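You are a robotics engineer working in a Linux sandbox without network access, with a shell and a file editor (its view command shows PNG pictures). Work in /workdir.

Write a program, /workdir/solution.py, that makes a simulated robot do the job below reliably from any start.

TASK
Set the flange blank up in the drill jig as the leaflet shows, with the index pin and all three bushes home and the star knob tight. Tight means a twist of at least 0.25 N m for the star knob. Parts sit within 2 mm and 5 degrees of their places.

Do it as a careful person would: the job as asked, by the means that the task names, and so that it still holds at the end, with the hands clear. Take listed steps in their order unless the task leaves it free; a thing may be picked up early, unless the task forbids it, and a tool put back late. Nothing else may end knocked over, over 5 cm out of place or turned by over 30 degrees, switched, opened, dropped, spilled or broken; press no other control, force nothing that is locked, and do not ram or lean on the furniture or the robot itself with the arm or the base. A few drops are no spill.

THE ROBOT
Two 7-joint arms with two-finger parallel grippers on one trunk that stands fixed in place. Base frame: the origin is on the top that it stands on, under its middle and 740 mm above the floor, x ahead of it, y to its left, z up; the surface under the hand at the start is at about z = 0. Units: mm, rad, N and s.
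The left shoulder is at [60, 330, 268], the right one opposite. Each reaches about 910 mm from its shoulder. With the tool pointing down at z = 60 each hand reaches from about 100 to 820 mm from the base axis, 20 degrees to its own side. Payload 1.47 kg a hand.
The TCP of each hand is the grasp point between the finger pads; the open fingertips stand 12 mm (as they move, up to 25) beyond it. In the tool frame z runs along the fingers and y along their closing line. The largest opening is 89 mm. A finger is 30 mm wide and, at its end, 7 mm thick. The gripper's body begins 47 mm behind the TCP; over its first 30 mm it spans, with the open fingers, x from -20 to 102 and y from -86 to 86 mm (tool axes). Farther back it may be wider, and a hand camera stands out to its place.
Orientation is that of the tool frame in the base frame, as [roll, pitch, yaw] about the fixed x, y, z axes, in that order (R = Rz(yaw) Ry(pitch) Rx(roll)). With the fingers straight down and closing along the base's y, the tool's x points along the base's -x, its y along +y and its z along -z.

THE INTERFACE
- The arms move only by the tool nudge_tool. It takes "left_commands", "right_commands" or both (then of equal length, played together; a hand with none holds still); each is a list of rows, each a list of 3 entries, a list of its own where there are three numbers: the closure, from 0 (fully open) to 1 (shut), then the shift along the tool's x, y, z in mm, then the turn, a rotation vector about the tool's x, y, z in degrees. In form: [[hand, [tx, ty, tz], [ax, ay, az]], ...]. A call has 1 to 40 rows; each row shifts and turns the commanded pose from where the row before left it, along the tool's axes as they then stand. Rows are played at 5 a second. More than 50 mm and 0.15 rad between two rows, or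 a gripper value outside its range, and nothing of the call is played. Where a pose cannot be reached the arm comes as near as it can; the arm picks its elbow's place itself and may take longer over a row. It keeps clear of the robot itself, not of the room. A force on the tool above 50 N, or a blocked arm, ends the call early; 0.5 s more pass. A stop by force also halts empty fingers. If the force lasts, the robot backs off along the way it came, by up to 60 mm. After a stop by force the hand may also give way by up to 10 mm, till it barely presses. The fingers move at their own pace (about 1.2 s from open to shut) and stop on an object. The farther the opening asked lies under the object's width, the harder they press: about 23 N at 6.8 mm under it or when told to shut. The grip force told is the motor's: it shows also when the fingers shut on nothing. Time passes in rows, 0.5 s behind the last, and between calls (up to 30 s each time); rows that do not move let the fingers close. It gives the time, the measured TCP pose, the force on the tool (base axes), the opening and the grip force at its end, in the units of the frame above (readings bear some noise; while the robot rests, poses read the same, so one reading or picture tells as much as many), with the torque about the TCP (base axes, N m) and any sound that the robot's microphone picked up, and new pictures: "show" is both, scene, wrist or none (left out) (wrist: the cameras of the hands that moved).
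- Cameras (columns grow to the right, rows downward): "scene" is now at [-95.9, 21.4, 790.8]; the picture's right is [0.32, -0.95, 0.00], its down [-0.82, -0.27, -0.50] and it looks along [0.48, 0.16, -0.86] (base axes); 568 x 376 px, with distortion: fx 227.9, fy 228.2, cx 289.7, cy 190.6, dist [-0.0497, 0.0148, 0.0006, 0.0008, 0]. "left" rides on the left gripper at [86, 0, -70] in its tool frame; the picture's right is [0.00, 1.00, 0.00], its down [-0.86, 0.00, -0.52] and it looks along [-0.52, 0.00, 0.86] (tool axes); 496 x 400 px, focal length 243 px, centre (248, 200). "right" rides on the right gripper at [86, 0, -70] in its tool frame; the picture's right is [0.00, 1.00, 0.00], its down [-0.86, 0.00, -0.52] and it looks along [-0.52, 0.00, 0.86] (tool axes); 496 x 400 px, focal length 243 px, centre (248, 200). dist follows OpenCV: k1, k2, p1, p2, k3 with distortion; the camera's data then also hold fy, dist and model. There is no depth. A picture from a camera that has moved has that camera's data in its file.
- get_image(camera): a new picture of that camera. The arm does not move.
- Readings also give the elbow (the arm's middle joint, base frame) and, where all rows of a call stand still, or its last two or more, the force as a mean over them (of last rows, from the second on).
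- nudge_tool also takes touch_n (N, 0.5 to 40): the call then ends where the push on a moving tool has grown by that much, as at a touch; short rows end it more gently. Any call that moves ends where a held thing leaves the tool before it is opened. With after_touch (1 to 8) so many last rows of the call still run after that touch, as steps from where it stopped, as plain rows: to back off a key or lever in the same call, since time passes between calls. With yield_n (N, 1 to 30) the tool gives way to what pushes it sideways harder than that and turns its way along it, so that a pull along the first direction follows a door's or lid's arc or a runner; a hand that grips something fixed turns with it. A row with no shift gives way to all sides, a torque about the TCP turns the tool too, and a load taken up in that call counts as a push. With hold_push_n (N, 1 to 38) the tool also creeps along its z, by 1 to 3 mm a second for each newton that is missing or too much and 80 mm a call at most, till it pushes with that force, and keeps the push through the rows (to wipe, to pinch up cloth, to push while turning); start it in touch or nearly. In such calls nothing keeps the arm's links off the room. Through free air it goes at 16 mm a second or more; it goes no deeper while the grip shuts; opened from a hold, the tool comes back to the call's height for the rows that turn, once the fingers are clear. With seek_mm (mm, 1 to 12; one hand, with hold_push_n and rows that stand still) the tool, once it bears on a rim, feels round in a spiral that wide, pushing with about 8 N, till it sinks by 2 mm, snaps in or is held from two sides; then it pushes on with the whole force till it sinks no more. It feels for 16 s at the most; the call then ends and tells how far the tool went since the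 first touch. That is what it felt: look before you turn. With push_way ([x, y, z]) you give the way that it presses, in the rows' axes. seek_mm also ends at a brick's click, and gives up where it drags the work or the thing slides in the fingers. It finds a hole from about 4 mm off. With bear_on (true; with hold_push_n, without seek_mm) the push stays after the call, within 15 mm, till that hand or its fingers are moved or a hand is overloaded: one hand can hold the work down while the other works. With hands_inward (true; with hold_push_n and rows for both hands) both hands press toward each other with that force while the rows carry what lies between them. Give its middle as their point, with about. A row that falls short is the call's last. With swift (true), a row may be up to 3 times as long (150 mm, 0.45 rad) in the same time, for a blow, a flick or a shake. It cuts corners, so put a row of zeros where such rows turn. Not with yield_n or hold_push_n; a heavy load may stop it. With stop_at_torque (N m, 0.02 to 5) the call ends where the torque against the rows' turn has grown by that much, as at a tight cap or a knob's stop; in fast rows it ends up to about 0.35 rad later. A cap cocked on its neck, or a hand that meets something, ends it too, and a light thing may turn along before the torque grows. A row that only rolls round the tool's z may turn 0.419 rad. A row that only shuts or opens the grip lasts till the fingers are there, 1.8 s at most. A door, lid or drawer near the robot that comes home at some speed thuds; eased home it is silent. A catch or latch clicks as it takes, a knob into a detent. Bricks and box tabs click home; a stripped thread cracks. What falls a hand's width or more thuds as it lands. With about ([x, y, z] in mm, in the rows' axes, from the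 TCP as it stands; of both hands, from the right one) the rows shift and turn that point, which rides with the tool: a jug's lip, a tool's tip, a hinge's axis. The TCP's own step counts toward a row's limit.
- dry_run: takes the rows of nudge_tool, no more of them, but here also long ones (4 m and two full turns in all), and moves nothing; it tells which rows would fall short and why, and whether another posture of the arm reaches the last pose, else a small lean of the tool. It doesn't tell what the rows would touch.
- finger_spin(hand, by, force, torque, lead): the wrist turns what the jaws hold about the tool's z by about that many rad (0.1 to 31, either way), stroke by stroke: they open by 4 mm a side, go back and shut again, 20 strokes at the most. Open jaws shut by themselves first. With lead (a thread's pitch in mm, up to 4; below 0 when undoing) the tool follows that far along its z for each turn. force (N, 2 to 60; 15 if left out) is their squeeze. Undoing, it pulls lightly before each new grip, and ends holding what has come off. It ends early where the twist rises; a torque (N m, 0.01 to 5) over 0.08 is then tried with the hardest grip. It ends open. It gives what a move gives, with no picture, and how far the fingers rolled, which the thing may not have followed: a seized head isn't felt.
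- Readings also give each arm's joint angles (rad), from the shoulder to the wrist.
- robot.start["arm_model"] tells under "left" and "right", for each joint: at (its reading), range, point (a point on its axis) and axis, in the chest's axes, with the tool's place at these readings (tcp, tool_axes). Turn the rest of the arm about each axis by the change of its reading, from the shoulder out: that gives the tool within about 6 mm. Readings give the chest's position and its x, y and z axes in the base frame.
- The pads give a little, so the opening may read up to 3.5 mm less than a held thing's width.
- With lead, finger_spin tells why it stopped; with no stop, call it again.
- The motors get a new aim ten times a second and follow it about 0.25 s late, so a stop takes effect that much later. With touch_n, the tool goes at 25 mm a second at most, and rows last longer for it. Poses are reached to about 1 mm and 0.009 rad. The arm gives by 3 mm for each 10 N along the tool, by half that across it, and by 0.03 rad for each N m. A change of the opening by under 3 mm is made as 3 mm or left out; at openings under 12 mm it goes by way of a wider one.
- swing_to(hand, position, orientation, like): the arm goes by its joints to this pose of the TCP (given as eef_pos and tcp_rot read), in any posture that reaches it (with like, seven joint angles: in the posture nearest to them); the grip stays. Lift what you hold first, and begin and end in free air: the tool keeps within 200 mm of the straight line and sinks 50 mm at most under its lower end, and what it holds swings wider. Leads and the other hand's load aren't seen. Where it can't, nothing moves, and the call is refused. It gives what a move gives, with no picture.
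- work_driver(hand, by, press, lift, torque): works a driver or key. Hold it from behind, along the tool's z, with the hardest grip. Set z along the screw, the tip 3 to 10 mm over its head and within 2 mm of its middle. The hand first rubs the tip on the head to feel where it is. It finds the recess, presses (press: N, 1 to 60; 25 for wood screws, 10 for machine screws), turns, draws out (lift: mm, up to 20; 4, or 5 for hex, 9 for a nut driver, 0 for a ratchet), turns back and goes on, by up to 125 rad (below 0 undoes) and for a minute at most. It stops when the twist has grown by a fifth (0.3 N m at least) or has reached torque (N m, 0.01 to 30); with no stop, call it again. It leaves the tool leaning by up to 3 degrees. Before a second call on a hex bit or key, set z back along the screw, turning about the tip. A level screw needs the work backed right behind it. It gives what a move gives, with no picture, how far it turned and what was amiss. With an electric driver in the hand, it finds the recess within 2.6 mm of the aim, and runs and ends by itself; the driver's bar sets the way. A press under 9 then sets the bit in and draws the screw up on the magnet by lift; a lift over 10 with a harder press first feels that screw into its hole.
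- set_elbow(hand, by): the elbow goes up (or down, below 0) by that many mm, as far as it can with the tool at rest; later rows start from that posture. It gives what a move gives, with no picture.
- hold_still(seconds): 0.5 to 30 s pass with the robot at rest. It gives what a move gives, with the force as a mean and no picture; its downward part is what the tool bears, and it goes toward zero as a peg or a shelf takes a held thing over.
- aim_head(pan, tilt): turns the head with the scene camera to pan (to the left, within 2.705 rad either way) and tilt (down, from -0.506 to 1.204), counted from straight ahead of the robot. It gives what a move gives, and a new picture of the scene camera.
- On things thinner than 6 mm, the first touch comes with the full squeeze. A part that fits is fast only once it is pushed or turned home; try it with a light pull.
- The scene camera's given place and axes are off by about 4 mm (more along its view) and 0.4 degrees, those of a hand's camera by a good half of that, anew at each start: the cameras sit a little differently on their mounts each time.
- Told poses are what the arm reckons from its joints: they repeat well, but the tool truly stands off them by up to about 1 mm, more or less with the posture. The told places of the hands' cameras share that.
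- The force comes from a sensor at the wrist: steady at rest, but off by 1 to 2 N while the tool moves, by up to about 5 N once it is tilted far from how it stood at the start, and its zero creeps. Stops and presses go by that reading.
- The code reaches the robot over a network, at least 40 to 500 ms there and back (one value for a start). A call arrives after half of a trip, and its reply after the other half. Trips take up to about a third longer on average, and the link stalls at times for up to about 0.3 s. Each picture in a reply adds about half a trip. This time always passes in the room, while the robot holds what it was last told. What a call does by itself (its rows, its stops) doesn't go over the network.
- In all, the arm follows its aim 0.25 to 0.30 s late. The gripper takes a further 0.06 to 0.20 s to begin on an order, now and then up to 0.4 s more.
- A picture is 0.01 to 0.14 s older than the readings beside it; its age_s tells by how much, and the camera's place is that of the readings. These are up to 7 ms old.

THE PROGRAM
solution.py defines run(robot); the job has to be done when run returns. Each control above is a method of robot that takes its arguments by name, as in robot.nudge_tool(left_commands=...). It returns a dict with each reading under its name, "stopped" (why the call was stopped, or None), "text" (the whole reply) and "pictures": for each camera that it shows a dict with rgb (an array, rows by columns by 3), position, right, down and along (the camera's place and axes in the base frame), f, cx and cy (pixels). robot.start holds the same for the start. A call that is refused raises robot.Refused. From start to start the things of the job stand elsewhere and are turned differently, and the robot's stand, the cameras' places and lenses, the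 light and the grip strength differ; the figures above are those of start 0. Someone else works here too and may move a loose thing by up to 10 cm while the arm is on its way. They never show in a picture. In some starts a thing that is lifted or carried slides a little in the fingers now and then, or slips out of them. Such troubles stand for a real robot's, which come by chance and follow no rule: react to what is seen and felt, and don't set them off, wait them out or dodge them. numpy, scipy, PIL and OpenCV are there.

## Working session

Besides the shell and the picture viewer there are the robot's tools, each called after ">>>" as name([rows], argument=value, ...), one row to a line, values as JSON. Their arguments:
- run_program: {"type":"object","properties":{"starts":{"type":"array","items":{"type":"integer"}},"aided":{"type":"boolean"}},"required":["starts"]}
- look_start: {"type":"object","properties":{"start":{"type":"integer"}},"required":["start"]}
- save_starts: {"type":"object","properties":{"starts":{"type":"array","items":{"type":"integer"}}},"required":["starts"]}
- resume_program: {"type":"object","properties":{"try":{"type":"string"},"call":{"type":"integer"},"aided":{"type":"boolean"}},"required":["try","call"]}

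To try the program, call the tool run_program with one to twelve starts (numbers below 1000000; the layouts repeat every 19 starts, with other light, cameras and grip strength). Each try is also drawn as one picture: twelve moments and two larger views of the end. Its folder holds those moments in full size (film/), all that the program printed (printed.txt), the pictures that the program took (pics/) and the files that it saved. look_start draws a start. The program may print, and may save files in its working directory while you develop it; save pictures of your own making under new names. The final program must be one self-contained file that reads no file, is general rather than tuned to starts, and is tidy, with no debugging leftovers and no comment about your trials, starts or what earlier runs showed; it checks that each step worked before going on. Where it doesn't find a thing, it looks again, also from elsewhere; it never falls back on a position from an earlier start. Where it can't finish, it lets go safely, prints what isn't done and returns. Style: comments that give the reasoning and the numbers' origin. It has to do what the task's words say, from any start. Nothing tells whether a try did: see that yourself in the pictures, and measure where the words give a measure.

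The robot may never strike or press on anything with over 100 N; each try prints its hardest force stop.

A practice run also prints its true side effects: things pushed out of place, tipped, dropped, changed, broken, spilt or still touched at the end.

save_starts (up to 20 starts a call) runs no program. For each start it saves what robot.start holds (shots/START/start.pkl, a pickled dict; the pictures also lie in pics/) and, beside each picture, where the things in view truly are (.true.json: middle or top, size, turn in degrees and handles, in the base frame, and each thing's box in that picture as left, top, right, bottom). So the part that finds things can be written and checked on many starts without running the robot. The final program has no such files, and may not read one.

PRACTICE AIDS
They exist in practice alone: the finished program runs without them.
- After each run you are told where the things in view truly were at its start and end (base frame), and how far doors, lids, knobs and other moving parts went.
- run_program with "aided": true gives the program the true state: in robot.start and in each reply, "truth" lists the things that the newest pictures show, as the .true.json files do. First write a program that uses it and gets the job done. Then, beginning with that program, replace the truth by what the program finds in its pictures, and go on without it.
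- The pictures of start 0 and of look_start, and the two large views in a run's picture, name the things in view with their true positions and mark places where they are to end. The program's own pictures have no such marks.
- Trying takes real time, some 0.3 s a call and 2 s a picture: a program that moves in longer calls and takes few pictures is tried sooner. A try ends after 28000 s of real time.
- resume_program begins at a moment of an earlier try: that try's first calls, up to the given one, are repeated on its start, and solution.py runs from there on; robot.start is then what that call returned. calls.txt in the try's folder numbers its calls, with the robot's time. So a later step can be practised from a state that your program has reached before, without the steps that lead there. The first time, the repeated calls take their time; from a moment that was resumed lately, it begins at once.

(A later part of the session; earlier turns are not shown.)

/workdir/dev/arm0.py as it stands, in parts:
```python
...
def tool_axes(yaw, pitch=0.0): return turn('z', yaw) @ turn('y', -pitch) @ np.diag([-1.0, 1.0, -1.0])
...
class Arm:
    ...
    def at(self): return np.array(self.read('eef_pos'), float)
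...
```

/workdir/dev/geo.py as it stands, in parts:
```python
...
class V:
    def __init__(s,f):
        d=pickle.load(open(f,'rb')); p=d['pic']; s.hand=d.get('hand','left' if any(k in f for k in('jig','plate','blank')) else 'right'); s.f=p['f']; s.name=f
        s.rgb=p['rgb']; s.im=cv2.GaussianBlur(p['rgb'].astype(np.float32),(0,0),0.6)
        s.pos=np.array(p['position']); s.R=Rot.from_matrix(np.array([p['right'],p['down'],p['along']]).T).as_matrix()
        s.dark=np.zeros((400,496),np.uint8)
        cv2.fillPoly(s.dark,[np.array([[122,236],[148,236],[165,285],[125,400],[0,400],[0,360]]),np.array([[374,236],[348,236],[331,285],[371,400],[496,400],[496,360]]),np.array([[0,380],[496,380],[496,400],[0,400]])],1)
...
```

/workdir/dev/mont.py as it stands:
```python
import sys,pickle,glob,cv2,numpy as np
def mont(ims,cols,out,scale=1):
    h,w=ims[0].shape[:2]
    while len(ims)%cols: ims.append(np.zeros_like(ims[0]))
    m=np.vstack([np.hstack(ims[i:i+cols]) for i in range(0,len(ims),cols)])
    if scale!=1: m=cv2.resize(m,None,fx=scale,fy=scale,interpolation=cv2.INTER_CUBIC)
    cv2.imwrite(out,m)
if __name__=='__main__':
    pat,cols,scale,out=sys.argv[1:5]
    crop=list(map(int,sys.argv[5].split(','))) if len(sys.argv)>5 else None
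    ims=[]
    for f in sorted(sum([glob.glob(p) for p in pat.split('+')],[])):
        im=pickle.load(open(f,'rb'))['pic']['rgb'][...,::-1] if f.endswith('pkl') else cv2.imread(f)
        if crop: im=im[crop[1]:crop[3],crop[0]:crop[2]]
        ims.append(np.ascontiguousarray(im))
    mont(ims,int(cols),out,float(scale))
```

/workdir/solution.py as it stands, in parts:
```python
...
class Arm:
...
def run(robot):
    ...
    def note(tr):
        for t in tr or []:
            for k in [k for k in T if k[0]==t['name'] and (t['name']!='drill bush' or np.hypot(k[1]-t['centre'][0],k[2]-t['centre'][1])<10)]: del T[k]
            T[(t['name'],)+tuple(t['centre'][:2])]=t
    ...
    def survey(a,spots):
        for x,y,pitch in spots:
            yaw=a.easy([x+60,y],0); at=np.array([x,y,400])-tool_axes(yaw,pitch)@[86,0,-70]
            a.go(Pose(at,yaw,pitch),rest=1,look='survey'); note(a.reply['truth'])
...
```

```bash
cd /workdir && cat > src/1_head.py <<'E'
"""Sets the flange blank up in the drill jig, in the leaflet's order: blank, jig plate, index pin, three bushes,
clamp washer, star knob.

Only the hand cameras are used. They survey the bench, calibrate themselves on the empty jig, and then follow each
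part: on the bench, in the fingers and in its seat. Lengths are in mm, angles in degrees, forces in N.
"""
import math
from collections import namedtuple

import cv2
import numpy as np
from scipy.ndimage import map_coordinates
from scipy.optimize import least_squares
from scipy.spatial.transform import Rotation

UP = np.array([0.0, 0.0, 1.0])


class Setback(Exception):
    """A step did not work; it may be tried again."""


def turn(axis, angle):
    return Rotation.from_euler(axis, angle, degrees=True).as_matrix()


def wrap(angle, period=360.0):
    return (angle + period / 2) % period - period / 2


def heading(vector):
    return math.degrees(math.atan2(vector[1], vector[0]))


def apart(a, b):
    """Distance between two points as seen from above."""
    return math.hypot(a[0] - b[0], a[1] - b[1])


def at_height(point, z):
    return np.array([point[0], point[1], z], float)


E
cat > src/2_shapes.py <<'E'
# ---------------------------------------------------------------------------------------------------------------------
# The things. All sizes were measured on the parts. A part's frame has its origin in the middle of its foot and z along
# its axis; x points to the plate's tail, to the jig's post and to a lobe of the knob.

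# Colour classes: mean and spread of (log brightness, greenness, warmth), once a picture is scaled to the bench's green.
COLOURS = {'bench': ((-0.15, 0.165, -0.01), (0.35, 0.035, 0.05)), 'steel': ((0.30, 0.00, 0.00), (0.33, 0.045, 0.05)),
           'slate': ((-0.27, 0.02, -0.13), (0.20, 0.030, 0.04)), 'black': ((-1.10, 0.00, 0.00), (0.42, 0.070, 0.08)),
           'blue': ((-0.25, -0.08, -0.90), (0.50, 0.080, 0.20)), 'red': ((-0.35, -0.46, 1.05), (0.50, 0.130, 0.30)),
           'brass': ((0.00, 0.11, 0.90), (0.45, 0.060, 0.13)), 'wood': ((0.00, 0.05, 0.60), (0.35, 0.045, 0.12))}
BENCH_RGB = np.array([0.83, 1.0, 0.84])     # the bench's colour under light that makes steel neutral

# Weights of red, green and blue whose sum is larger inside an edge than outside it.
BRIGHT, DARK, BLUISH = (0.33, 0.33, 0.33), (-0.33, -0.33, -0.33), (-0.6, -0.3, 0.9)
REDDISH, BRASSY, NOT_GREEN, BLUE_HOLE = (0.9, -0.6, -0.3), (0.7, 0.2, -0.9), (0.6, -1.0, 0.4), (0.0, -0.4, -0.6)
FAR, NEAR, ALL = -1, 1, 0       # the side of an outline, seen from the camera, on which it shows as a clean edge

Solid = namedtuple('Solid', 'discs foot top colour')    # the convex hull of discs (x, y, radius) between two heights
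Edge = namedtuple('Edge', 'points outward weights side')
Shape = namedtuple('Shape', 'solids holes edges')       # holes: (x, y, radius, height of the mouth, +1 above / -1 below)

POST = 74.0                                             # from the stud to the index pin
BUSH_HOLES = [turn('z', angle) @ [39.0, 0, 0] for angle in (180, 60, -60)]


def rod(radius, foot, top, colour, x=0.0, y=0.0):
    return Solid([(x, y, radius)], foot, top, colour)


def ring(radius, z, weights, side=ALL, x=0.0, y=0.0, arc=(0, 360), lobes=0.0):
    """A round edge, with a point about every 2 mm; with lobes, the six-lobed outline of the knob."""
    count = int(np.clip(radius * math.radians(arc[1] - arc[0]) / 2, 24, 72))
    angle = np.radians(np.linspace(*arc, count, endpoint=False))
    reach = radius + lobes * np.cos(6 * angle)
    facing = angle + np.arctan(6 * lobes * np.sin(6 * angle) / reach)
    return Edge(np.c_[x + reach * np.cos(angle), y + reach * np.sin(angle), np.full(count, z)],
                np.c_[np.cos(facing), np.sin(facing), np.zeros(count)], weights, side)


def straight(start, end, z, weights, side):
    """A straight edge with the outside on its right."""
    points = np.linspace([*start, z], [*end, z], 20)
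    outward = np.cross(points[-1] - points[0], UP)
    return Edge(points, np.tile(outward / np.linalg.norm(outward), (20, 1)), weights, side)


def plate_edges():
    flank = math.degrees(math.acos((54 - 13) / POST))   # where the straight flanks leave the disc and the tail
    cos, sin = math.cos(math.radians(flank)), math.sin(math.radians(flank))
    edges = []
    for z, side in ((11.6, FAR), (0.4, NEAR)):
        edges += [ring(53.8, z, BLUISH, side, arc=(flank, 360 - flank)),
                  ring(12.8, z, BLUISH, side, x=POST, arc=(-flank, flank)),
                  straight((POST + 12.8 * cos, 12.8 * sin), (53.8 * cos, 53.8 * sin), z, BLUISH, side),
                  straight((53.8 * cos, -53.8 * sin), (POST + 12.8 * cos, -12.8 * sin), z, BLUISH, side)]
    edges += [ring(7.2, 11.6, BLUE_HOLE, x=x, y=y) for x, y, _ in BUSH_HOLES]
    return edges + [ring(5.2, 11.6, BLUE_HOLE, x=POST), ring(18.3, 25.6, BLUE_HOLE)]


BASE_CORNERS = [(-80, -68), (108.5, -68), (108.5, 68), (-80, 68)]
SHAPES = {
    'jig': Shape([Solid([(x - math.copysign(8, x), y - math.copysign(8, y), 8) for x, y in BASE_CORNERS], 0, 16, 'slate'),
                  rod(32, 16, 26, 'steel'), rod(12, 16, 35.5, 'steel', x=POST), rod(12, 26, 46, 'steel'),
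                  rod(5, 46, 82, 'steel')], [],
                 [ring(31.8, 25.5, BRIGHT), ring(11.8, 35.2, BRIGHT, x=POST), ring(5.3, 35.2, DARK, x=POST)]
                 + [straight(np.average([a, b], 0, [9, 1]), np.average([a, b], 0, [1, 9]), 15, NOT_GREEN, FAR)
                    for a, b in zip(BASE_CORNERS, BASE_CORNERS[1:] + BASE_CORNERS[:1])]),
    'flange blank': Shape([rod(50, 0, 10, 'steel'), rod(18, 10, 30, 'steel')], [(0, 0, 12, 30, 1), (0, 0, 12, 0, -1)],
                          [ring(49.6, 10, BRIGHT), ring(12.3, 29.7, DARK)]),
    'jig plate': Shape([Solid([(0, 0, 54), (40, 0, 31.5), (POST, 0, 13)], 0, 12, 'blue'), rod(24, 12, 26, 'blue')],
                       [], plate_edges()),
    'index pin': Shape([rod(5, 0, 26, 'steel'), rod(9, 26, 44, 'red')], [],
                       [ring(8.6, 43.7, REDDISH, FAR), ring(8.6, 26.3, REDDISH, NEAR)]),
    'drill bush': Shape([rod(7, 0, 11, 'steel'), rod(10, 11, 23, 'steel')], [(0, 0, 3.8, 23, 1), (0, 0, 3.4, 0, -1)],
                        [ring(9.5, 23, BRIGHT), ring(3.9, 22.4, DARK)]),
    'clamp washer': Shape([rod(23, 0, 9, 'brass')], [(0, 0, 5.5, 9, 1), (0, 0, 5.5, 0, -1)],
                          [ring(22.8, 8.7, BRASSY, FAR), ring(22.8, 0.3, BRASSY, NEAR), ring(5.6, 8.7, DARK)]),
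    'star knob': Shape([rod(11, 0, 14, 'black'), rod(18.5, 14, 28, 'black')]
                       + [rod(7, 14, 28, 'black', *(turn('z', 60 * i) @ [15, 0, 0])[:2]) for i in range(6)], [],
                       [ring(20.3, 27.6, DARK, FAR, lobes=1.7), ring(20.3, 14.4, DARK, NEAR, lobes=1.7)]),
}


class Thing:
    """A shape at a place: `at` is its origin and `axes` its frame, both in the base frame."""

    def __init__(self, name, at, axes=None):
        self.name, self.shape = name, SHAPES[name]
        self.at = np.array(at, float)
        self.axes = np.eye(3) if axes is None else axes
        self.match = 0.0        # how well the pictures agreed with it, 1 at best

    @property
    def yaw(self):
        return heading(self.axes[:, 0])

    @property
    def tilt(self):
        return math.degrees(math.acos(np.clip(self.axes[2, 2], -1, 1)))

    @property
    def middle(self):
        return self.place([0, 0, max(solid.top for solid in self.shape.solids) / 2])

    def place(self, points):
        return np.asarray(points, float) @ self.axes.T + self.at

    def moved(self, shift, spin=(0, 0, 0)):
        """A copy, shifted and turned about its origin by a rotation vector."""
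        return Thing(self.name, self.at + shift, Rotation.from_rotvec(spin, degrees=True).as_matrix() @ self.axes)

    def rims(self, solid):
        """Points round a solid's foot and round its top."""
        flat = np.concatenate([CIRCLE * radius + [x, y, 0] for x, y, radius in solid.discs])
        return self.place(flat + solid.foot * UP), self.place(flat + solid.top * UP)

    def outline(self):
        return np.concatenate([rim for solid in self.shape.solids for rim in self.rims(solid)])

    def hides(self, points, eye):
        """Which points does this upright thing hide from the eye?"""
        start = (points - self.at) @ self.axes
        ray = (eye - self.at) @ self.axes - start
        hidden = np.zeros(len(points), bool)
        for solid in self.shape.solids:
            enter = np.maximum(solid.foot - start[:, 2], 1.0) / ray[:, 2]
            leave = (solid.top - start[:, 2]) / ray[:, 2]
            for x, y, radius in solid.discs:
                offset = start[:, :2] - [x, y]
                nearest = np.clip(-(offset * ray[:, :2]).sum(1) / ((ray[:, :2] ** 2).sum(1) + 1e-9), enter, leave)
                gap = np.linalg.norm(offset + nearest[:, None] * ray[:, :2], axis=1)
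                hidden |= (solid.top > start[:, 2] + 1.5) & (gap < radius + 1.5)
        return hidden


CIRCLE = np.array([turn('z', angle)[:, 0] for angle in range(0, 360, 15)])


def fingertip(opening):
    """How far the fingertips stand beyond the TCP: they swing on 55 mm links, from 12 mm when open to 25 mm."""
    return math.sqrt(55 ** 2 - (opening / 2 - 9) ** 2) - 30.04


def finger_boxes(opening):
    """Tip, pad and linkage of both fingers, each as two opposite corners in the tool frame."""
    y, z = opening / 2, fingertip(opening)
    boxes = np.array([[[-15, y, z - 20], [15, y + 7, z]], [[-15, y, z - 45], [15, y + 13, z - 20]],
                      [[-20, y, -50], [20, y + 42, z - 40]]])
    return np.concatenate([boxes, boxes * [1, -1, 1]])


def box_points(box, spacing):
    """A lattice of points that fills a box."""
    ranges = [np.linspace(low, high, math.ceil(abs(high - low) / spacing) + 1) for low, high in zip(*box)]
    return np.stack(np.meshgrid(*ranges), -1).reshape(-1, 3)


E
cat > src/3_vision.py <<'E'
# ---------------------------------------------------------------------------------------------------------------------
# Seeing

class Grid(namedtuple('Grid', 'x y cell columns rows')):
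    """A level raster: columns run along the base's x from `x`, rows along its y from `y`."""

    @classmethod
    def around(cls, point, reach, cell):
        half = math.ceil(reach / cell)
        return cls(point[0] - half * cell, point[1] - half * cell, cell, 2 * half + 1, 2 * half + 1)

    def index(self, points):
        return (np.asarray(points)[..., :2] - [self.x, self.y]) / self.cell

    def point(self, column, row):
        return np.array([self.x + column * self.cell, self.y + row * self.cell, 0.0])

    def read(self, image, points):
        index = np.clip(np.rint(self.index(points)).astype(int), 0, [self.columns - 1, self.rows - 1])
        return image[index[..., 1], index[..., 0]]


def fill_hull(image, points, value):
    cv2.fillConvexPoly(image, cv2.convexHull(np.rint(points * 16).astype(np.int32)), value, shift=4)


class View:
    """A hand camera's picture. `mount` holds that camera's offset from its told place: 3 shifts, then 3 turns."""

    def __init__(self, picture, mount, tool_at, tool_axes, opening):
        self.mount, self.tool_at, self.tool_axes = mount, tool_at, tool_axes
        self.told_at = np.array(picture['position'], float)
        self.told_axes = Rotation.from_matrix(np.array([picture[k] for k in ('right', 'down', 'along')]).T).as_matrix()
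        # The told centre counts from the picture's corner, array indices from the middle of the corner pixel.
        self.lens = np.array([[picture['f'], 0, picture['cx'] - 0.5], [0, picture['f'], picture['cy'] - 0.5], [0, 0, 1]])
        rgb = cv2.GaussianBlur(picture['rgb'].astype(np.float32), (0, 0), 0.6) + 1

        gripper = np.zeros(rgb.shape[:2], np.uint8)
        gripper[-25:] = 1       # the gripper's body shows along the lower edge
        for box in finger_boxes(opening):
            fill_hull(gripper, self.project(box_points(box, 100) @ tool_axes.T + tool_at), 1)
        margin = 5 if mount.any() else 13       # an uncalibrated camera misplaces the fingers by up to 6 pixels
        self.clear = cv2.dilate(gripper, np.ones((margin, margin), np.uint8)) == 0

        # Exposure and colour cast are taken from the bench, which is the only large green thing.
        sample = rgb[::3, ::3][self.clear[::3, ::3]]
        green = sample[(sample[:, 1] > 1.08 * sample[:, ::2].max(1)) & (sample[:, 1] > 35)]
        self.rgb = rgb * (BENCH_RGB / np.median(green if len(green) > 100 else sample, axis=0)).astype(np.float32)
        r, g, b = cv2.split(self.rgb)
        light = (r + g + b) / 3
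        traits = np.log(light), (g - (r + b) / 2) / (light + 0.1), (r - b) / (light + 0.1)
        self.labels = np.argmin([sum(((t - m) / s) ** 2 for t, m, s in zip(traits, *colour))
                                 for colour in COLOURS.values()], axis=0).astype(np.uint8)

    def camera(self, mount=None):
        mount = self.mount if mount is None else mount
        return (self.told_at + self.told_axes @ mount[:3],
                self.told_axes @ Rotation.from_rotvec(mount[3:], degrees=True).as_matrix())

    def project(self, points, mount=None):
        eye, axes = self.camera(mount)
        rays = (points - eye) @ axes @ self.lens.T
        return rays[..., :2] / np.maximum(rays[..., 2:], 1e-6)

    def shows(self, pixels):
        index = np.clip(np.rint(pixels), -1, 9999).astype(int)
        inside = (index >= 4).all(-1) & (index < np.array(self.clear.shape[::-1]) - 4).all(-1)
        return inside & self.clear[index[..., 1] * inside, index[..., 0] * inside]

    def mask(self, *colours):
        return np.isin(self.labels, [list(COLOURS).index(colour) for colour in colours]) & self.clear

    def flatten(self, image, grid, z):
        """The image as it would look from straight above if all in it lay at height z."""
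        eye, axes = self.camera()
        warp = self.lens @ axes.T @ np.c_[[grid.cell, 0, 0], [0, grid.cell, 0], [grid.x, grid.y, z] - eye]
        flat = cv2.warpPerspective(image.astype(np.float32), warp, (grid.columns, grid.rows),
                                   flags=cv2.INTER_LINEAR | cv2.WARP_INVERSE_MAP)
        return flat * (warp[2, 0] * np.arange(grid.columns) + warp[2, 1] * np.arange(grid.rows)[:, None] + warp[2, 2] > 0)


def trace_edges(view, thing, reach, others):
    """Looks for the thing's edges within `reach` pixels of where they should show.

    Returns the model points that were found, their pixels, the edges' normals there, and the number looked for.
    """
    edges = thing.shape.edges
    local = np.concatenate([edge.points for edge in edges])
    outward = np.concatenate([edge.outward for edge in edges]) @ thing.axes.T
    weights = np.concatenate([[edge.weights] * len(edge.points) for edge in edges])
    side = np.concatenate([[edge.side] * len(edge.points) for edge in edges])
    points, eye = thing.place(local), view.camera()[0]
    pixels = view.project(points)
    along = view.project(points + 0.1 * np.cross(thing.axes[:, 2], outward)) - pixels
    normals = along[:, ::-1] * [-1, 1] / (np.linalg.norm(along, axis=1)[:, None] + 1e-9)
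    wanted = view.shows(pixels) & (side * (outward * (eye - points)).sum(1) >= 0)
    for blocker in [thing, *others]:
        wanted &= ~blocker.hides(points, eye)
    local, pixels, normals, weights = local[wanted], pixels[wanted], normals[wanted], weights[wanted]

    steps = np.arange(-reach - 0.5, reach + 0.51, 0.25)
    probes = pixels[:, None] + normals[:, None] * steps[:, None]
    profile = sum(weights[:, c, None] * map_coordinates(view.rgb[..., c], [probes[..., 1], probes[..., 0]],
                                                        prefilter=False, mode='nearest') for c in range(3))
    drop = (profile[:, :-4] - profile[:, 4:]) * view.shows(probes[:, 2:-2])     # over one pixel
    best, each = drop.argmax(1), np.arange(len(drop))
    peak = np.clip(best, 1, drop.shape[1] - 2)
    before, top, after = drop[each, peak - 1], drop[each, peak], drop[each, peak + 1]
    found = (best == peak) & (top > 0.025) & (before > 0) & (after > 0)         # the grain is about 0.01
    offset = steps[2 + peak] + 0.125 * (before - after) / np.minimum(before - 2 * top + after, -1e-9)
    return local[found], (pixels + normals * offset[:, None])[found], normals[found], len(drop)


def fit_edges(thing, views, shifts, spins=(), others=(), reaches=(4, 2.5, 1.5), calibrate=False):
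    """Moves a copy of the thing along `shifts` and about `spins` till its edges lie on those in the pictures.

    With `calibrate`, the mount of the camera that took them is fitted as well. The copy's match is the share of the
    visible edge points that end within 0.8 pixels of an edge.
    """
    shifts, spins = np.reshape(shifts, (-1, 3)), np.reshape(spins, (-1, 3))
    count = len(shifts) + len(spins)

    def trial(values):
        return thing.moved(values[:len(shifts)] @ shifts, values[len(shifts):count] @ spins)

    def misses(values):
        moved, mount = trial(values), values[count:] if calibrate else None
        gaps = [((view.project(moved.place(local), mount) - pixels) * normals).sum(1)
                for view, (local, pixels, normals, _) in zip(views, traces)]
        return np.concatenate(gaps)

    def cost(values):
        # Weak priors: what the pictures leave open stays put, and mounts are off by about 2 mm and 0.3 degrees.
        prior = values[count:] / [2, 2, 2, 0.3, 0.3, 0.3] * 0.25 if calibrate else []
        return np.concatenate([misses(values), 0.05 * values[:count], np.tile(prior, 16)])

    for reach in reaches:
        traces = [trace_edges(view, thing, reach, others) for view in views]
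        start = np.r_[np.zeros(count), views[0].mount if calibrate else []]
        values = least_squares(cost, start, loss='cauchy', f_scale=max(0.4, reach / 5), max_nfev=10).x
        hits = (np.abs(misses(values)) < 0.8).sum()
        thing = trial(values)
        if calibrate:
            views[0].mount[:] = values[count:]
    thing.match = hits / max(sum(trace[3] for trace in traces), 15)
    return thing


def draw(thing, eye, grid, z):
    """The colours that the thing should show to the eye, flattened as in View.flatten: a mask for each colour.

    Polished steel mirrors the bench where it stands upright, so those faces are left open.
    """
    def flat(points):
        return grid.index(eye + (points - eye) * ((z - eye[2]) / (points[:, 2:] - eye[2])))

    names = list(COLOURS)
    canvas = np.full((grid.rows, grid.columns), 255, np.uint8)
    eye_height = (eye - thing.at) @ thing.axes[:, 2]
    for solid in sorted(thing.shape.solids, key=lambda s: -abs((s.foot + s.top) / 2 - eye_height)):
        foot, top = thing.rims(solid)
        mirrors = solid.colour == 'steel' and not 45 < thing.tilt < 135
        fill_hull(canvas, flat(np.r_[foot, top]), 254 if mirrors else names.index(solid.colour))
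        if not solid.foot < eye_height < solid.top:
            fill_hull(canvas, flat(top if eye_height > solid.top else foot), names.index(solid.colour))
    for x, y, radius, mouth, facing in thing.shape.holes:
        if (eye_height - mouth) * facing > 0:
            deep = thing.name == 'drill bush'       # only its bore is narrow enough to look black
            fill_hull(canvas, flat(thing.place(CIRCLE * radius + [x, y, mouth])), names.index('black') if deep else 254)
    masks = {names[label]: canvas == label for label in np.unique(canvas) if label < 254}
    return masks, canvas < 255


def match_colours(guesses, views, reach):
    """Slides each guess up to `reach` mm over the pictures; returns them where they fit best, the best one first.

    A pixel of the expected colour counts +1 and any other -1, so the guess that explains the most wins. The thing's
    own colour in a 4 mm band round it counts against it: a patch of something larger is not the thing.
    """
    results, evidence = [], {}
    for guess in guesses:
        centre, size = guess.middle, np.linalg.norm(guess.outline() - guess.middle, axis=1).max()
        cell = max(0.7, size / 35)
        stencil = Grid.around(centre, 1.5 * size + 6, cell)
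        margin = math.ceil(reach / cell)
        area = Grid(stencil.x - margin * cell, stencil.y - margin * cell, cell, *[stencil.rows + 2 * margin] * 2)
        main = max(guess.shape.solids, key=lambda s: s.discs[0][2]).colour
        score, possible = np.zeros((2 * margin + 1, 2 * margin + 1), np.float32), 0.0
        for number, view in enumerate(views):
            masks, body = draw(guess, view.camera()[0], stencil, centre[2])
            inner, outer = (cv2.dilate(body.astype(np.uint8), disc(width / cell)) for width in (1.5, 5.5))
            for colour, mask in masks.items():
                if (number, colour) not in evidence:
                    evidence[number, colour] = view.mask(colour), view.clear
                own, seen = (view.flatten(image, area, centre[2]) for image in evidence[number, colour])
                weight = 2.0 if colour == 'black' and main != 'black' else 1.0      # a bore is small but telling
                score += weight * cv2.matchTemplate(2 * own - seen, mask.astype(np.float32), cv2.TM_CCORR)
                possible += weight * (seen[margin:-margin, margin:-margin] * mask).sum()
                if colour == main:
                    score -= cv2.matchTemplate(own, (outer - inner).astype(np.float32), cv2.TM_CCORR)
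        _, best, _, (column, row) = cv2.minMaxLoc(score)
        thing = guess.moved(np.array([column - margin, row - margin, 0]) * cell)
        thing.match = best / max(possible, 50 / cell ** 2)
        results.append((best * cell ** 2, thing))
    return [thing for _, thing in sorted(results, key=lambda result: -result[0])]


def disc(radius):
    return cv2.getStructuringElement(cv2.MORPH_ELLIPSE, (2 * round(radius) + 1,) * 2)


E
cat > dev/off.py <<'E'
import sys,glob,pickle,time
sys.path.insert(0,'/workdir/dev')
for f in sorted(glob.glob('/workdir/src/[0-9]*.py')): exec(compile(open(f).read(),f,'exec'))
from mont import mont
def load(f,mount=None):
    d=pickle.load(open(f,'rb')); h=d.get('hand') or ('left' if any(k in f for k in('jig','plate','blank')) else 'right'); st=d['st']
    m=mount[h] if mount is not None else np.zeros(6)
    v=View(d['pic'],m,np.array(st[h+'_eef_pos']),Rotation.from_euler('xyz',st[h+'_tcp_rot']).as_matrix(),st[h+'_grip_width'])
    v.truth=d.get('truth'); v.hand=h; v.file=f; v.raw=d['pic']['rgb']; v.st=st
    return v
PAL=np.array([(60,140,60),(255,255,255),(130,110,100),(0,0,0),(255,60,0),(0,0,255),(0,220,255),(60,120,170)],np.uint8)
def labimg(v):
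    im=PAL[v.labels].copy(); im[~v.clear]=(im[~v.clear]*.5+[120,0,120]).astype(np.uint8); return im
def overlay(v,things,centre,half=45,k=4):
    u=np.rint(v.project(np.array(centre,float))).astype(int); x0,y0=u-half
    im=cv2.warpAffine(v.raw[...,::-1],np.array([[k,0,(0.5-x0)*k-.5],[0,k,(0.5-y0)*k-.5]]),(2*half*k,2*half*k),flags=cv2.INTER_CUBIC)
    im=(255*(im/255.)**.75).astype(np.uint8)
    for t,mode in things:
        if mode=='edges':
            loc,px,n,_=trace_edges(v,t,1.5,())
            for p in v.project(t.place(loc)): cv2.circle(im,(int((p[0]+.5-x0)*k),int((p[1]+.5-y0)*k)),1,(255,0,255),-1)
        else:
            for p in v.project(t.outline()): cv2.circle(im,(int((p[0]+.5-x0)*k),int((p[1]+.5-y0)*k)),1,(0,255,255),-1)
    return im
E
cat > /tmp/c.py <<'E'
exec(open('/workdir/dev/off.py').read())
fs=sorted(glob.glob('runs/011_start23/shot*survey.pkl'))[:4]+sorted(glob.glob('runs/011_start36/shot*survey.pkl'))[8:]+sorted(glob.glob('runs/008_start12/shot*hover.pkl'))[::2]
t=time.time(); vs=[load(f) for f in fs]; print((time.time()-t)/len(vs))
mont([labimg(v) for v in vs],4,'pics/a.png')
E
python3 /tmp/c.py
```

```text
0.039539635181427
```

View /workdir/pics/a.png

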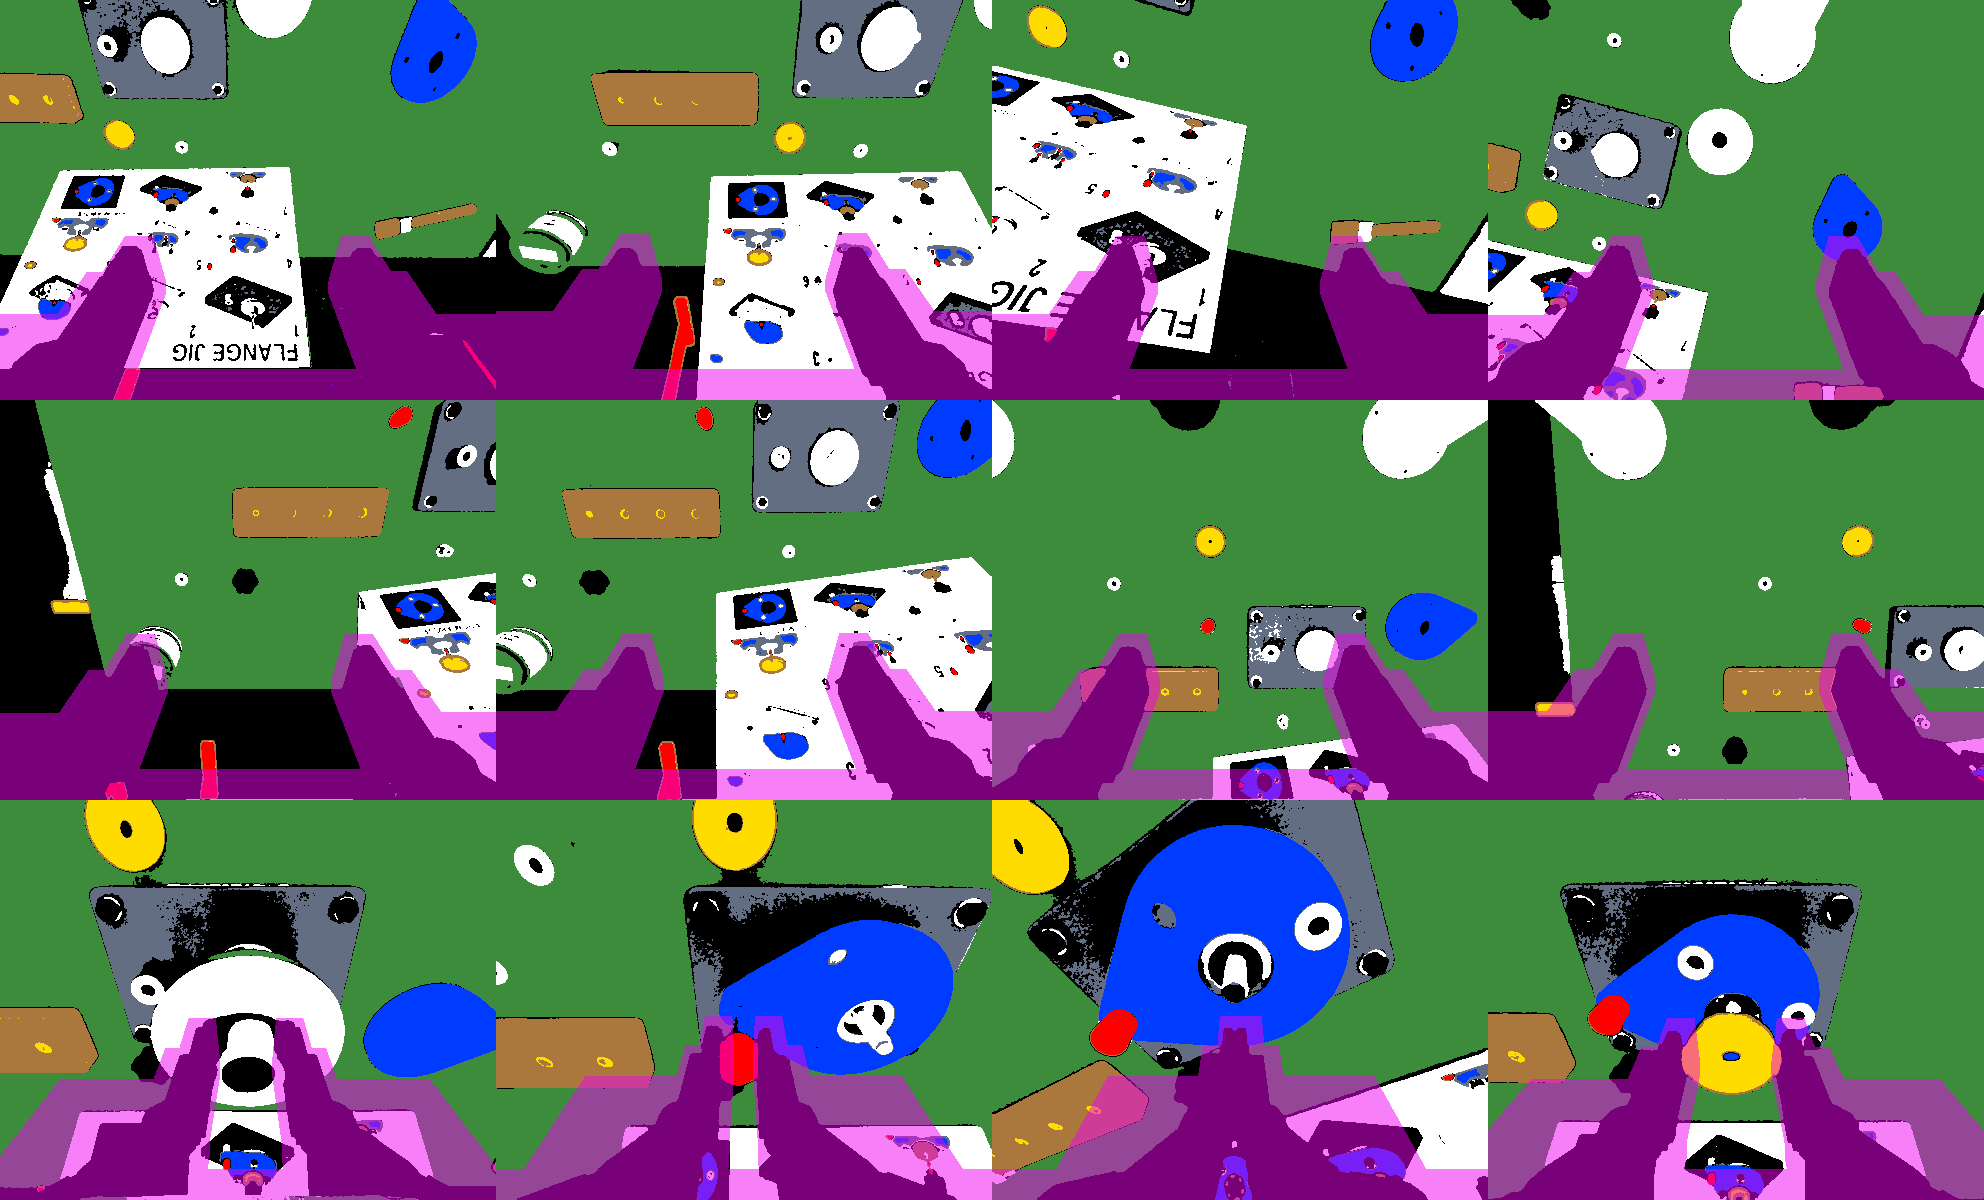

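```bash
cd /workdir && python3 - <<'E'
s=open('src/2_shapes.py').read()
s=s.replace("""'wood': ((0.00, 0.05, 0.60), (0.35, 0.045, 0.12))}""","""'wood': ((0.00, 0.05, 0.60), (0.35, 0.045, 0.12)),
           'lid': ((-0.30, 0.33, -0.05), (0.35, 0.050, 0.08))}""")
open('src/2_shapes.py','w').write(s)
E
cat > src/4_bench.py <<'E'
# ---------------------------------------------------------------------------------------------------------------------
# What stands where

AREA = Grid(-40.0, -720.0, 3.0, 300, 510)       # all of the bench that the arms can reach
LEAFLET_HEIGHT = 280.0                          # the folded card is 265 mm high; nothing on the bench is higher


def rest(name, point, floor, yaw=0.0, tilt=0):
    """The part with its middle over the point, resting on a floor: upright (tilt 0), lying (90) or upside down (180).

    A lying part's head points along yaw.
    """
    thing = Thing(name, [0, 0, 0], turn('z', yaw) @ turn('y', tilt))
    return thing.moved(at_height(point - thing.middle, floor - thing.outline()[:, 2].min()))


def stances(name, point, floor):
    """The ways in which a part can come to rest. The flat ones always land as they were held."""
    yaws = {'jig': range(0, 360, 6), 'jig plate': range(0, 360, 10), 'star knob': range(0, 60, 10)}.get(name, [0])
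    ways = [(yaw, 0) for yaw in yaws]
    if name in ('index pin', 'drill bush', 'star knob'):
        ways += [(yaw, 180) for yaw in yaws] + [(yaw, 90) for yaw in range(0, 360, 20)]
    return [rest(name, point, floor, yaw, tilt) for yaw, tilt in ways]


def recognise(name, point, views, reach, floors=(0.0,)):
    """The part near a point, in the stance and on the floor that suit the pictures best."""
    return match_colours([guess for floor in floors for guess in stances(name, point, floor)], views, reach)[0]


def colour_share(views, colour, z):
    """For each cell of AREA, the share of the pictures that show this colour there at height z."""
    seen = sum(view.flatten(view.clear, AREA, z) for view in views)
    return sum(view.flatten(view.mask(colour), AREA, z) for view in views) / np.maximum(seen, 1)


class Bench:
    """The parts, the jig, and the heights of all else that the hands must keep clear of."""

    def __init__(self):
        self.things = []
        self.top = self.clutter = self.tall = None
        self.gaps = {}

    def map(self, views):
        """Wherever a picture shows bare bench, the whole ray to it runs through free air."""
        bare = [cv2.erode(view.mask('bench').astype(np.uint8), disc(1)) for view in views]
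        height = np.full((AREA.rows, AREA.columns), LEAFLET_HEIGHT, np.float32)
        for z in (130, 110, 90, 75, 60, 48, 36, 24, 12, 0):
            free = np.max([view.flatten(mask, AREA, z) for view, mask in zip(views, bare)], axis=0) > 0.5
            height[free] = z
        self.top = np.zeros(height.shape, np.uint8)
        fill_hull(self.top, np.argwhere(cv2.erode(free.astype(np.uint8), disc(5)))[:, ::-1], 1)
        height *= self.top
        wood = cv2.morphologyEx((colour_share(views, 'wood', 18) > 0.5).astype(np.uint8), cv2.MORPH_CLOSE, disc(4))
        self.wood = cv2.morphologyEx(wood, cv2.MORPH_OPEN, disc(1)) > 0
        self.tall = np.zeros(height.shape, np.uint8)
        count, labels, stats, _ = cv2.connectedComponentsWithStats(
            cv2.morphologyEx((height > 130).astype(np.uint8), cv2.MORPH_OPEN, disc(4)))
        for label in range(1, count):
            # The leaflet is an open tent. Its hull closes it, and its face leans back: 265 mm up in 96 mm.
            hull = np.zeros_like(self.tall)
            fill_hull(hull, np.argwhere(labels == label)[:, ::-1], 1)
            self.tall |= hull
            if stats[label, cv2.CC_STAT_AREA] * AREA.cell ** 2 > 30000:
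                hull = cv2.dilate(hull, disc(2))
                slope = np.minimum(10 + 2.8 * AREA.cell * np.cumsum(hull, axis=1), LEAFLET_HEIGHT)
                height = np.where(hull > 0, slope, height)
        self.clutter = height
        self.gaps = {}

    def search(self, name, views, known=()):
        """Places that may hold this part, the likeliest first; `known` things are not taken for it."""
        body = max(SHAPES[name].solids, key=lambda solid: solid.discs[0][2])
        radius = body.discs[0][2] if name != 'jig' else 32.0
        colour = body.colour if name != 'jig' else 'steel'
        # A lying part is lower than a standing one, so both heights are tried.
        share = np.maximum(*[colour_share(views, colour, z) for z in (body.top - 2, min(body.top, radius))])
        spots = (cv2.GaussianBlur(share, (0, 0), 0.6 * radius / AREA.cell)
                 - cv2.GaussianBlur(share, (0, 0), 1.5 * radius / AREA.cell)) * (self.top > self.tall)
        for thing in known:
            spots[self.footprint(thing, 0) > 0] = 0
        found = []
        for _ in range(8):
            _, strength, _, (column, row) = cv2.minMaxLoc(spots)
            if strength < 0.08:
                break
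            cv2.circle(spots, (column, row), round(1.6 * radius / AREA.cell), 0, -1)
            point = AREA.point(column, row)
            near = sorted((view for view in views if view.shows(view.project(point + body.top * UP))),
                          key=lambda view: np.linalg.norm(view.camera()[0] - point))[:3]
            thing = recognise(name, point, near, 0.4 * radius + 8)
            if all(apart(thing.middle, other.middle) > radius for other in found):
                found.append(thing)
        return sorted(found, key=lambda thing: -thing.match)

    @staticmethod
    def footprint(thing, margin):
        """The heights of a thing's solids over AREA, each widened by a margin."""
        height = np.zeros((AREA.rows, AREA.columns), np.float32)
        for points in sorted((np.concatenate(thing.rims(solid)) for solid in thing.shape.solids),
                             key=lambda points: points[:, 2].max()):
            fill_hull(height, AREA.index(points), float(points[:, 2].max()))
        return cv2.dilate(height, disc(margin / AREA.cell))


E
cat > /tmp/c.py <<'E'
exec(open('/workdir/dev/off.py').read())
ims=[]
for r in sys.argv[1:]:
    vs=[load(f) for f in sorted(glob.glob(f'runs/{r}/shot*survey.pkl'))]
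    T={(t['name'],tuple(t['centre'])):t for v in vs for t in v.truth}
    b=Bench(); t0=time.time(); b.map(vs); t1=time.time(); known=[]
    print('==',r,'map %.1f'%(t1-t0))
    for name in SHAPES:
        t1=time.time(); c=b.search(name,vs,known); n=3 if name=='drill bush' else 1
        if name in('jig','flange blank','jig plate'): known+=c[:1]
        out=[]
        for t in c[:n+2]:
            e=min([(apart(t.middle+(16.5*t.axes[:,0] if name=='jig plate' else 0),k[1]),u['tilt']) for k,u in T.items() if k[0]==name] or [(0,0)])
            out.append('%.2f'%t.match+(f' e{e[0]:.0f} t{t.tilt:.0f}/{e[1]}' if e[0]<15 and name!='jig' else f' ({t.at[0]:.0f},{t.at[1]:.0f},y{t.yaw:.0f})'))
        print(name[-6:],'%.1fs'%(time.time()-t1),' | '.join(out))
    im=cv2.applyColorMap((255*(b.clutter/280)**.5).astype(np.uint8),cv2.COLORMAP_TURBO); im[b.top==0]=0; im[b.wood]=im[b.wood]//2+[100,100,100]
    ims.append(im.transpose(1,0,2)[::-1,::-1].copy())
mont(ims,3,'pics/a.png',1.3)
E
python3 /tmp/c.py 011_start{0,21,22,23,30,36}
```

```text
== 011_start0 map 0.3
jig 9.2s 0.60 (391,150,y-90) | -0.27 (280,157,y-6) | -0.57 (84,-331,y168)
 blank 0.3s 0.91 e3 t0/0 | 0.84 (74,-339,y0) | 0.83 (79,327,y0)
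 plate 0.7s 0.80 e5 t0/0
ex pin 2.2s 0.50 e4 t0/0 | -0.11 (783,304,y40) | -0.41 (797,-201,y0)
l bush 3.2s 0.63 e3 t0/0 | 0.53 e4 t90/90 | 0.36 (690,585,y20) | 0.34 (659,-390,y-40) | 0.21 e3 t0/0
washer 0.2s 0.53 e3 t0/0
r knob 4.2s 0.92 (796,566,y40) | 0.72 (794,676,y40) | 0.71 (787,-241,y0)
== 011_start21 map 0.3
jig 7.6s 0.63 (388,-48,y-90) | -0.56 (81,-334,y168) | -0.58 (33,-361,y162)
 blank 0.2s 0.98 e2 t0/0 | 0.83 (76,329,y0) | 0.74 (57,-356,y0)
 plate 0.6s 0.82 e2 t0/0
ex pin 1.8s 0.62 e2 t0/0 | -0.01 (762,202,y140) | -0.08 (782,-376,y0)
l bush 2.9s 0.66 e2 t0/0 | 0.63 e1 t0/0 | 0.52 e2 t0/0 | 0.50 (689,386,y20) | 0.04 (549,-169,y100)
washer 0.1s 0.69 e1 t0/0 | -0.88 (802,-76,y0)
r knob 2.2s 0.79 e1 t0/0 | 0.74 (787,-329,y-20) | 0.74 (643,-689,y-40)
== 011_start22 map 0.3
jig 8.3s 0.62 (389,51,y-90) | -0.55 (78,-337,y168) | -0.59 (81,332,y-168)
 blank 0.3s 0.88 e1 t0/0 | 0.83 (74,332,y0) | 0.75 (61,-353,y0)
 plate 0.7s 0.80 e6 t0/0
ex pin 2.6s 0.82 e1 t0/0 | -0.32 (785,-311,y0) | -0.37 (690,-143,y-100)
l bush 3.4s 0.65 e1 t0/0 | 0.55 (684,488,y20) | 0.27 e2 t0/0 | 0.25 e1 t0/0 | 0.21 (676,-485,y-100)
washer 0.2s 0.60 e1 t0/0 | -0.74 (735,-121,y0)
r knob 4.5s 0.82 e3 t0/0 | 0.71 (784,-185,y20) | 0.69 (784,-345,y-20)
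== 011_start23 map 0.4
jig 8.9s 0.63 (289,150,y-90) | -0.34 (258,259,y-72) | -0.56 (51,358,y180)
 blank 0.3s 0.91 e1 t0/0 | 0.83 (76,-338,y0) | 0.72 (59,356,y0)
 plate 0.7s 0.79 e2 t0/0
ex pin 1.3s 0.64 e4 t0/0
l bush 3.3s 0.61 e3 t0/0 | 0.46 (592,589,y20) | 0.43 (494,-59,y-80) | 0.25 e4 t0/0 | 0.18 e3 t0/0
washer 0.2s 0.63 e4 t0/0 | -0.85 (676,-121,y0)
r knob 4.0s 0.61 e3 t0/0 | 0.17 (501,-58,y60) | -0.10 (253,59,y-160)
== 011_start30 map 0.3
jig 8.1s 0.66 (341,199,y-90) | -0.55 (78,-334,y168) | -0.60 (84,322,y180)
 blank 0.3s 0.93 e3 t0/0 | 0.85 (73,-332,y0) | 0.83 (74,326,y0)
 plate 1.2s 0.80 e4 t0/0 | -0.60 (548,87,y30)
ex pin 2.2s 0.64 e2 t0/0 | -0.98 (260,-51,y180)
l bush 3.2s 0.64 e2 t0/0 | 0.62 e2 t0/0 | 0.61 (639,635,y20) | 0.45 (527,25,y-80) | 0.42 e1 t0/0
washer 0.1s 0.29 e3 t0/0
r knob 4.5s 0.75 e2 t0/0 | 0.69 (733,-125,y20) | 0.67 (736,592,y20)
== 011_start36 map 0.4
jig 8.0s 0.65 (392,201,y-90) | -0.56 (81,-334,y168) | -0.60 (87,326,y180)
 blank 0.2s 0.98 e5 t0/0 | 0.83 (77,332,y0) | 0.77 (60,-353,y0)
 plate 0.7s 0.81 e3 t0/0 | -0.60 (626,117,y-40)
ex pin 2.7s 0.68 e1 t0/0 | -0.32 (597,44,y100) | -0.41 (845,-171,y0)
l bush 1.7s 0.74 e1 t0/0 | 0.63 e3 t0/0 | 0.57 (691,638,y20) | 0.39 e2 t180/180 | 0.19 (434,-640,y160)
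washer 0.2s 0.64 e3 t0/0 | -0.47 (619,-469,y0) | -0.52 (514,-645,y0)
r knob 3.1s 0.79 (794,682,y40) | 0.76 (796,-348,y-40) | 0.76 (793,-68,y0)
```

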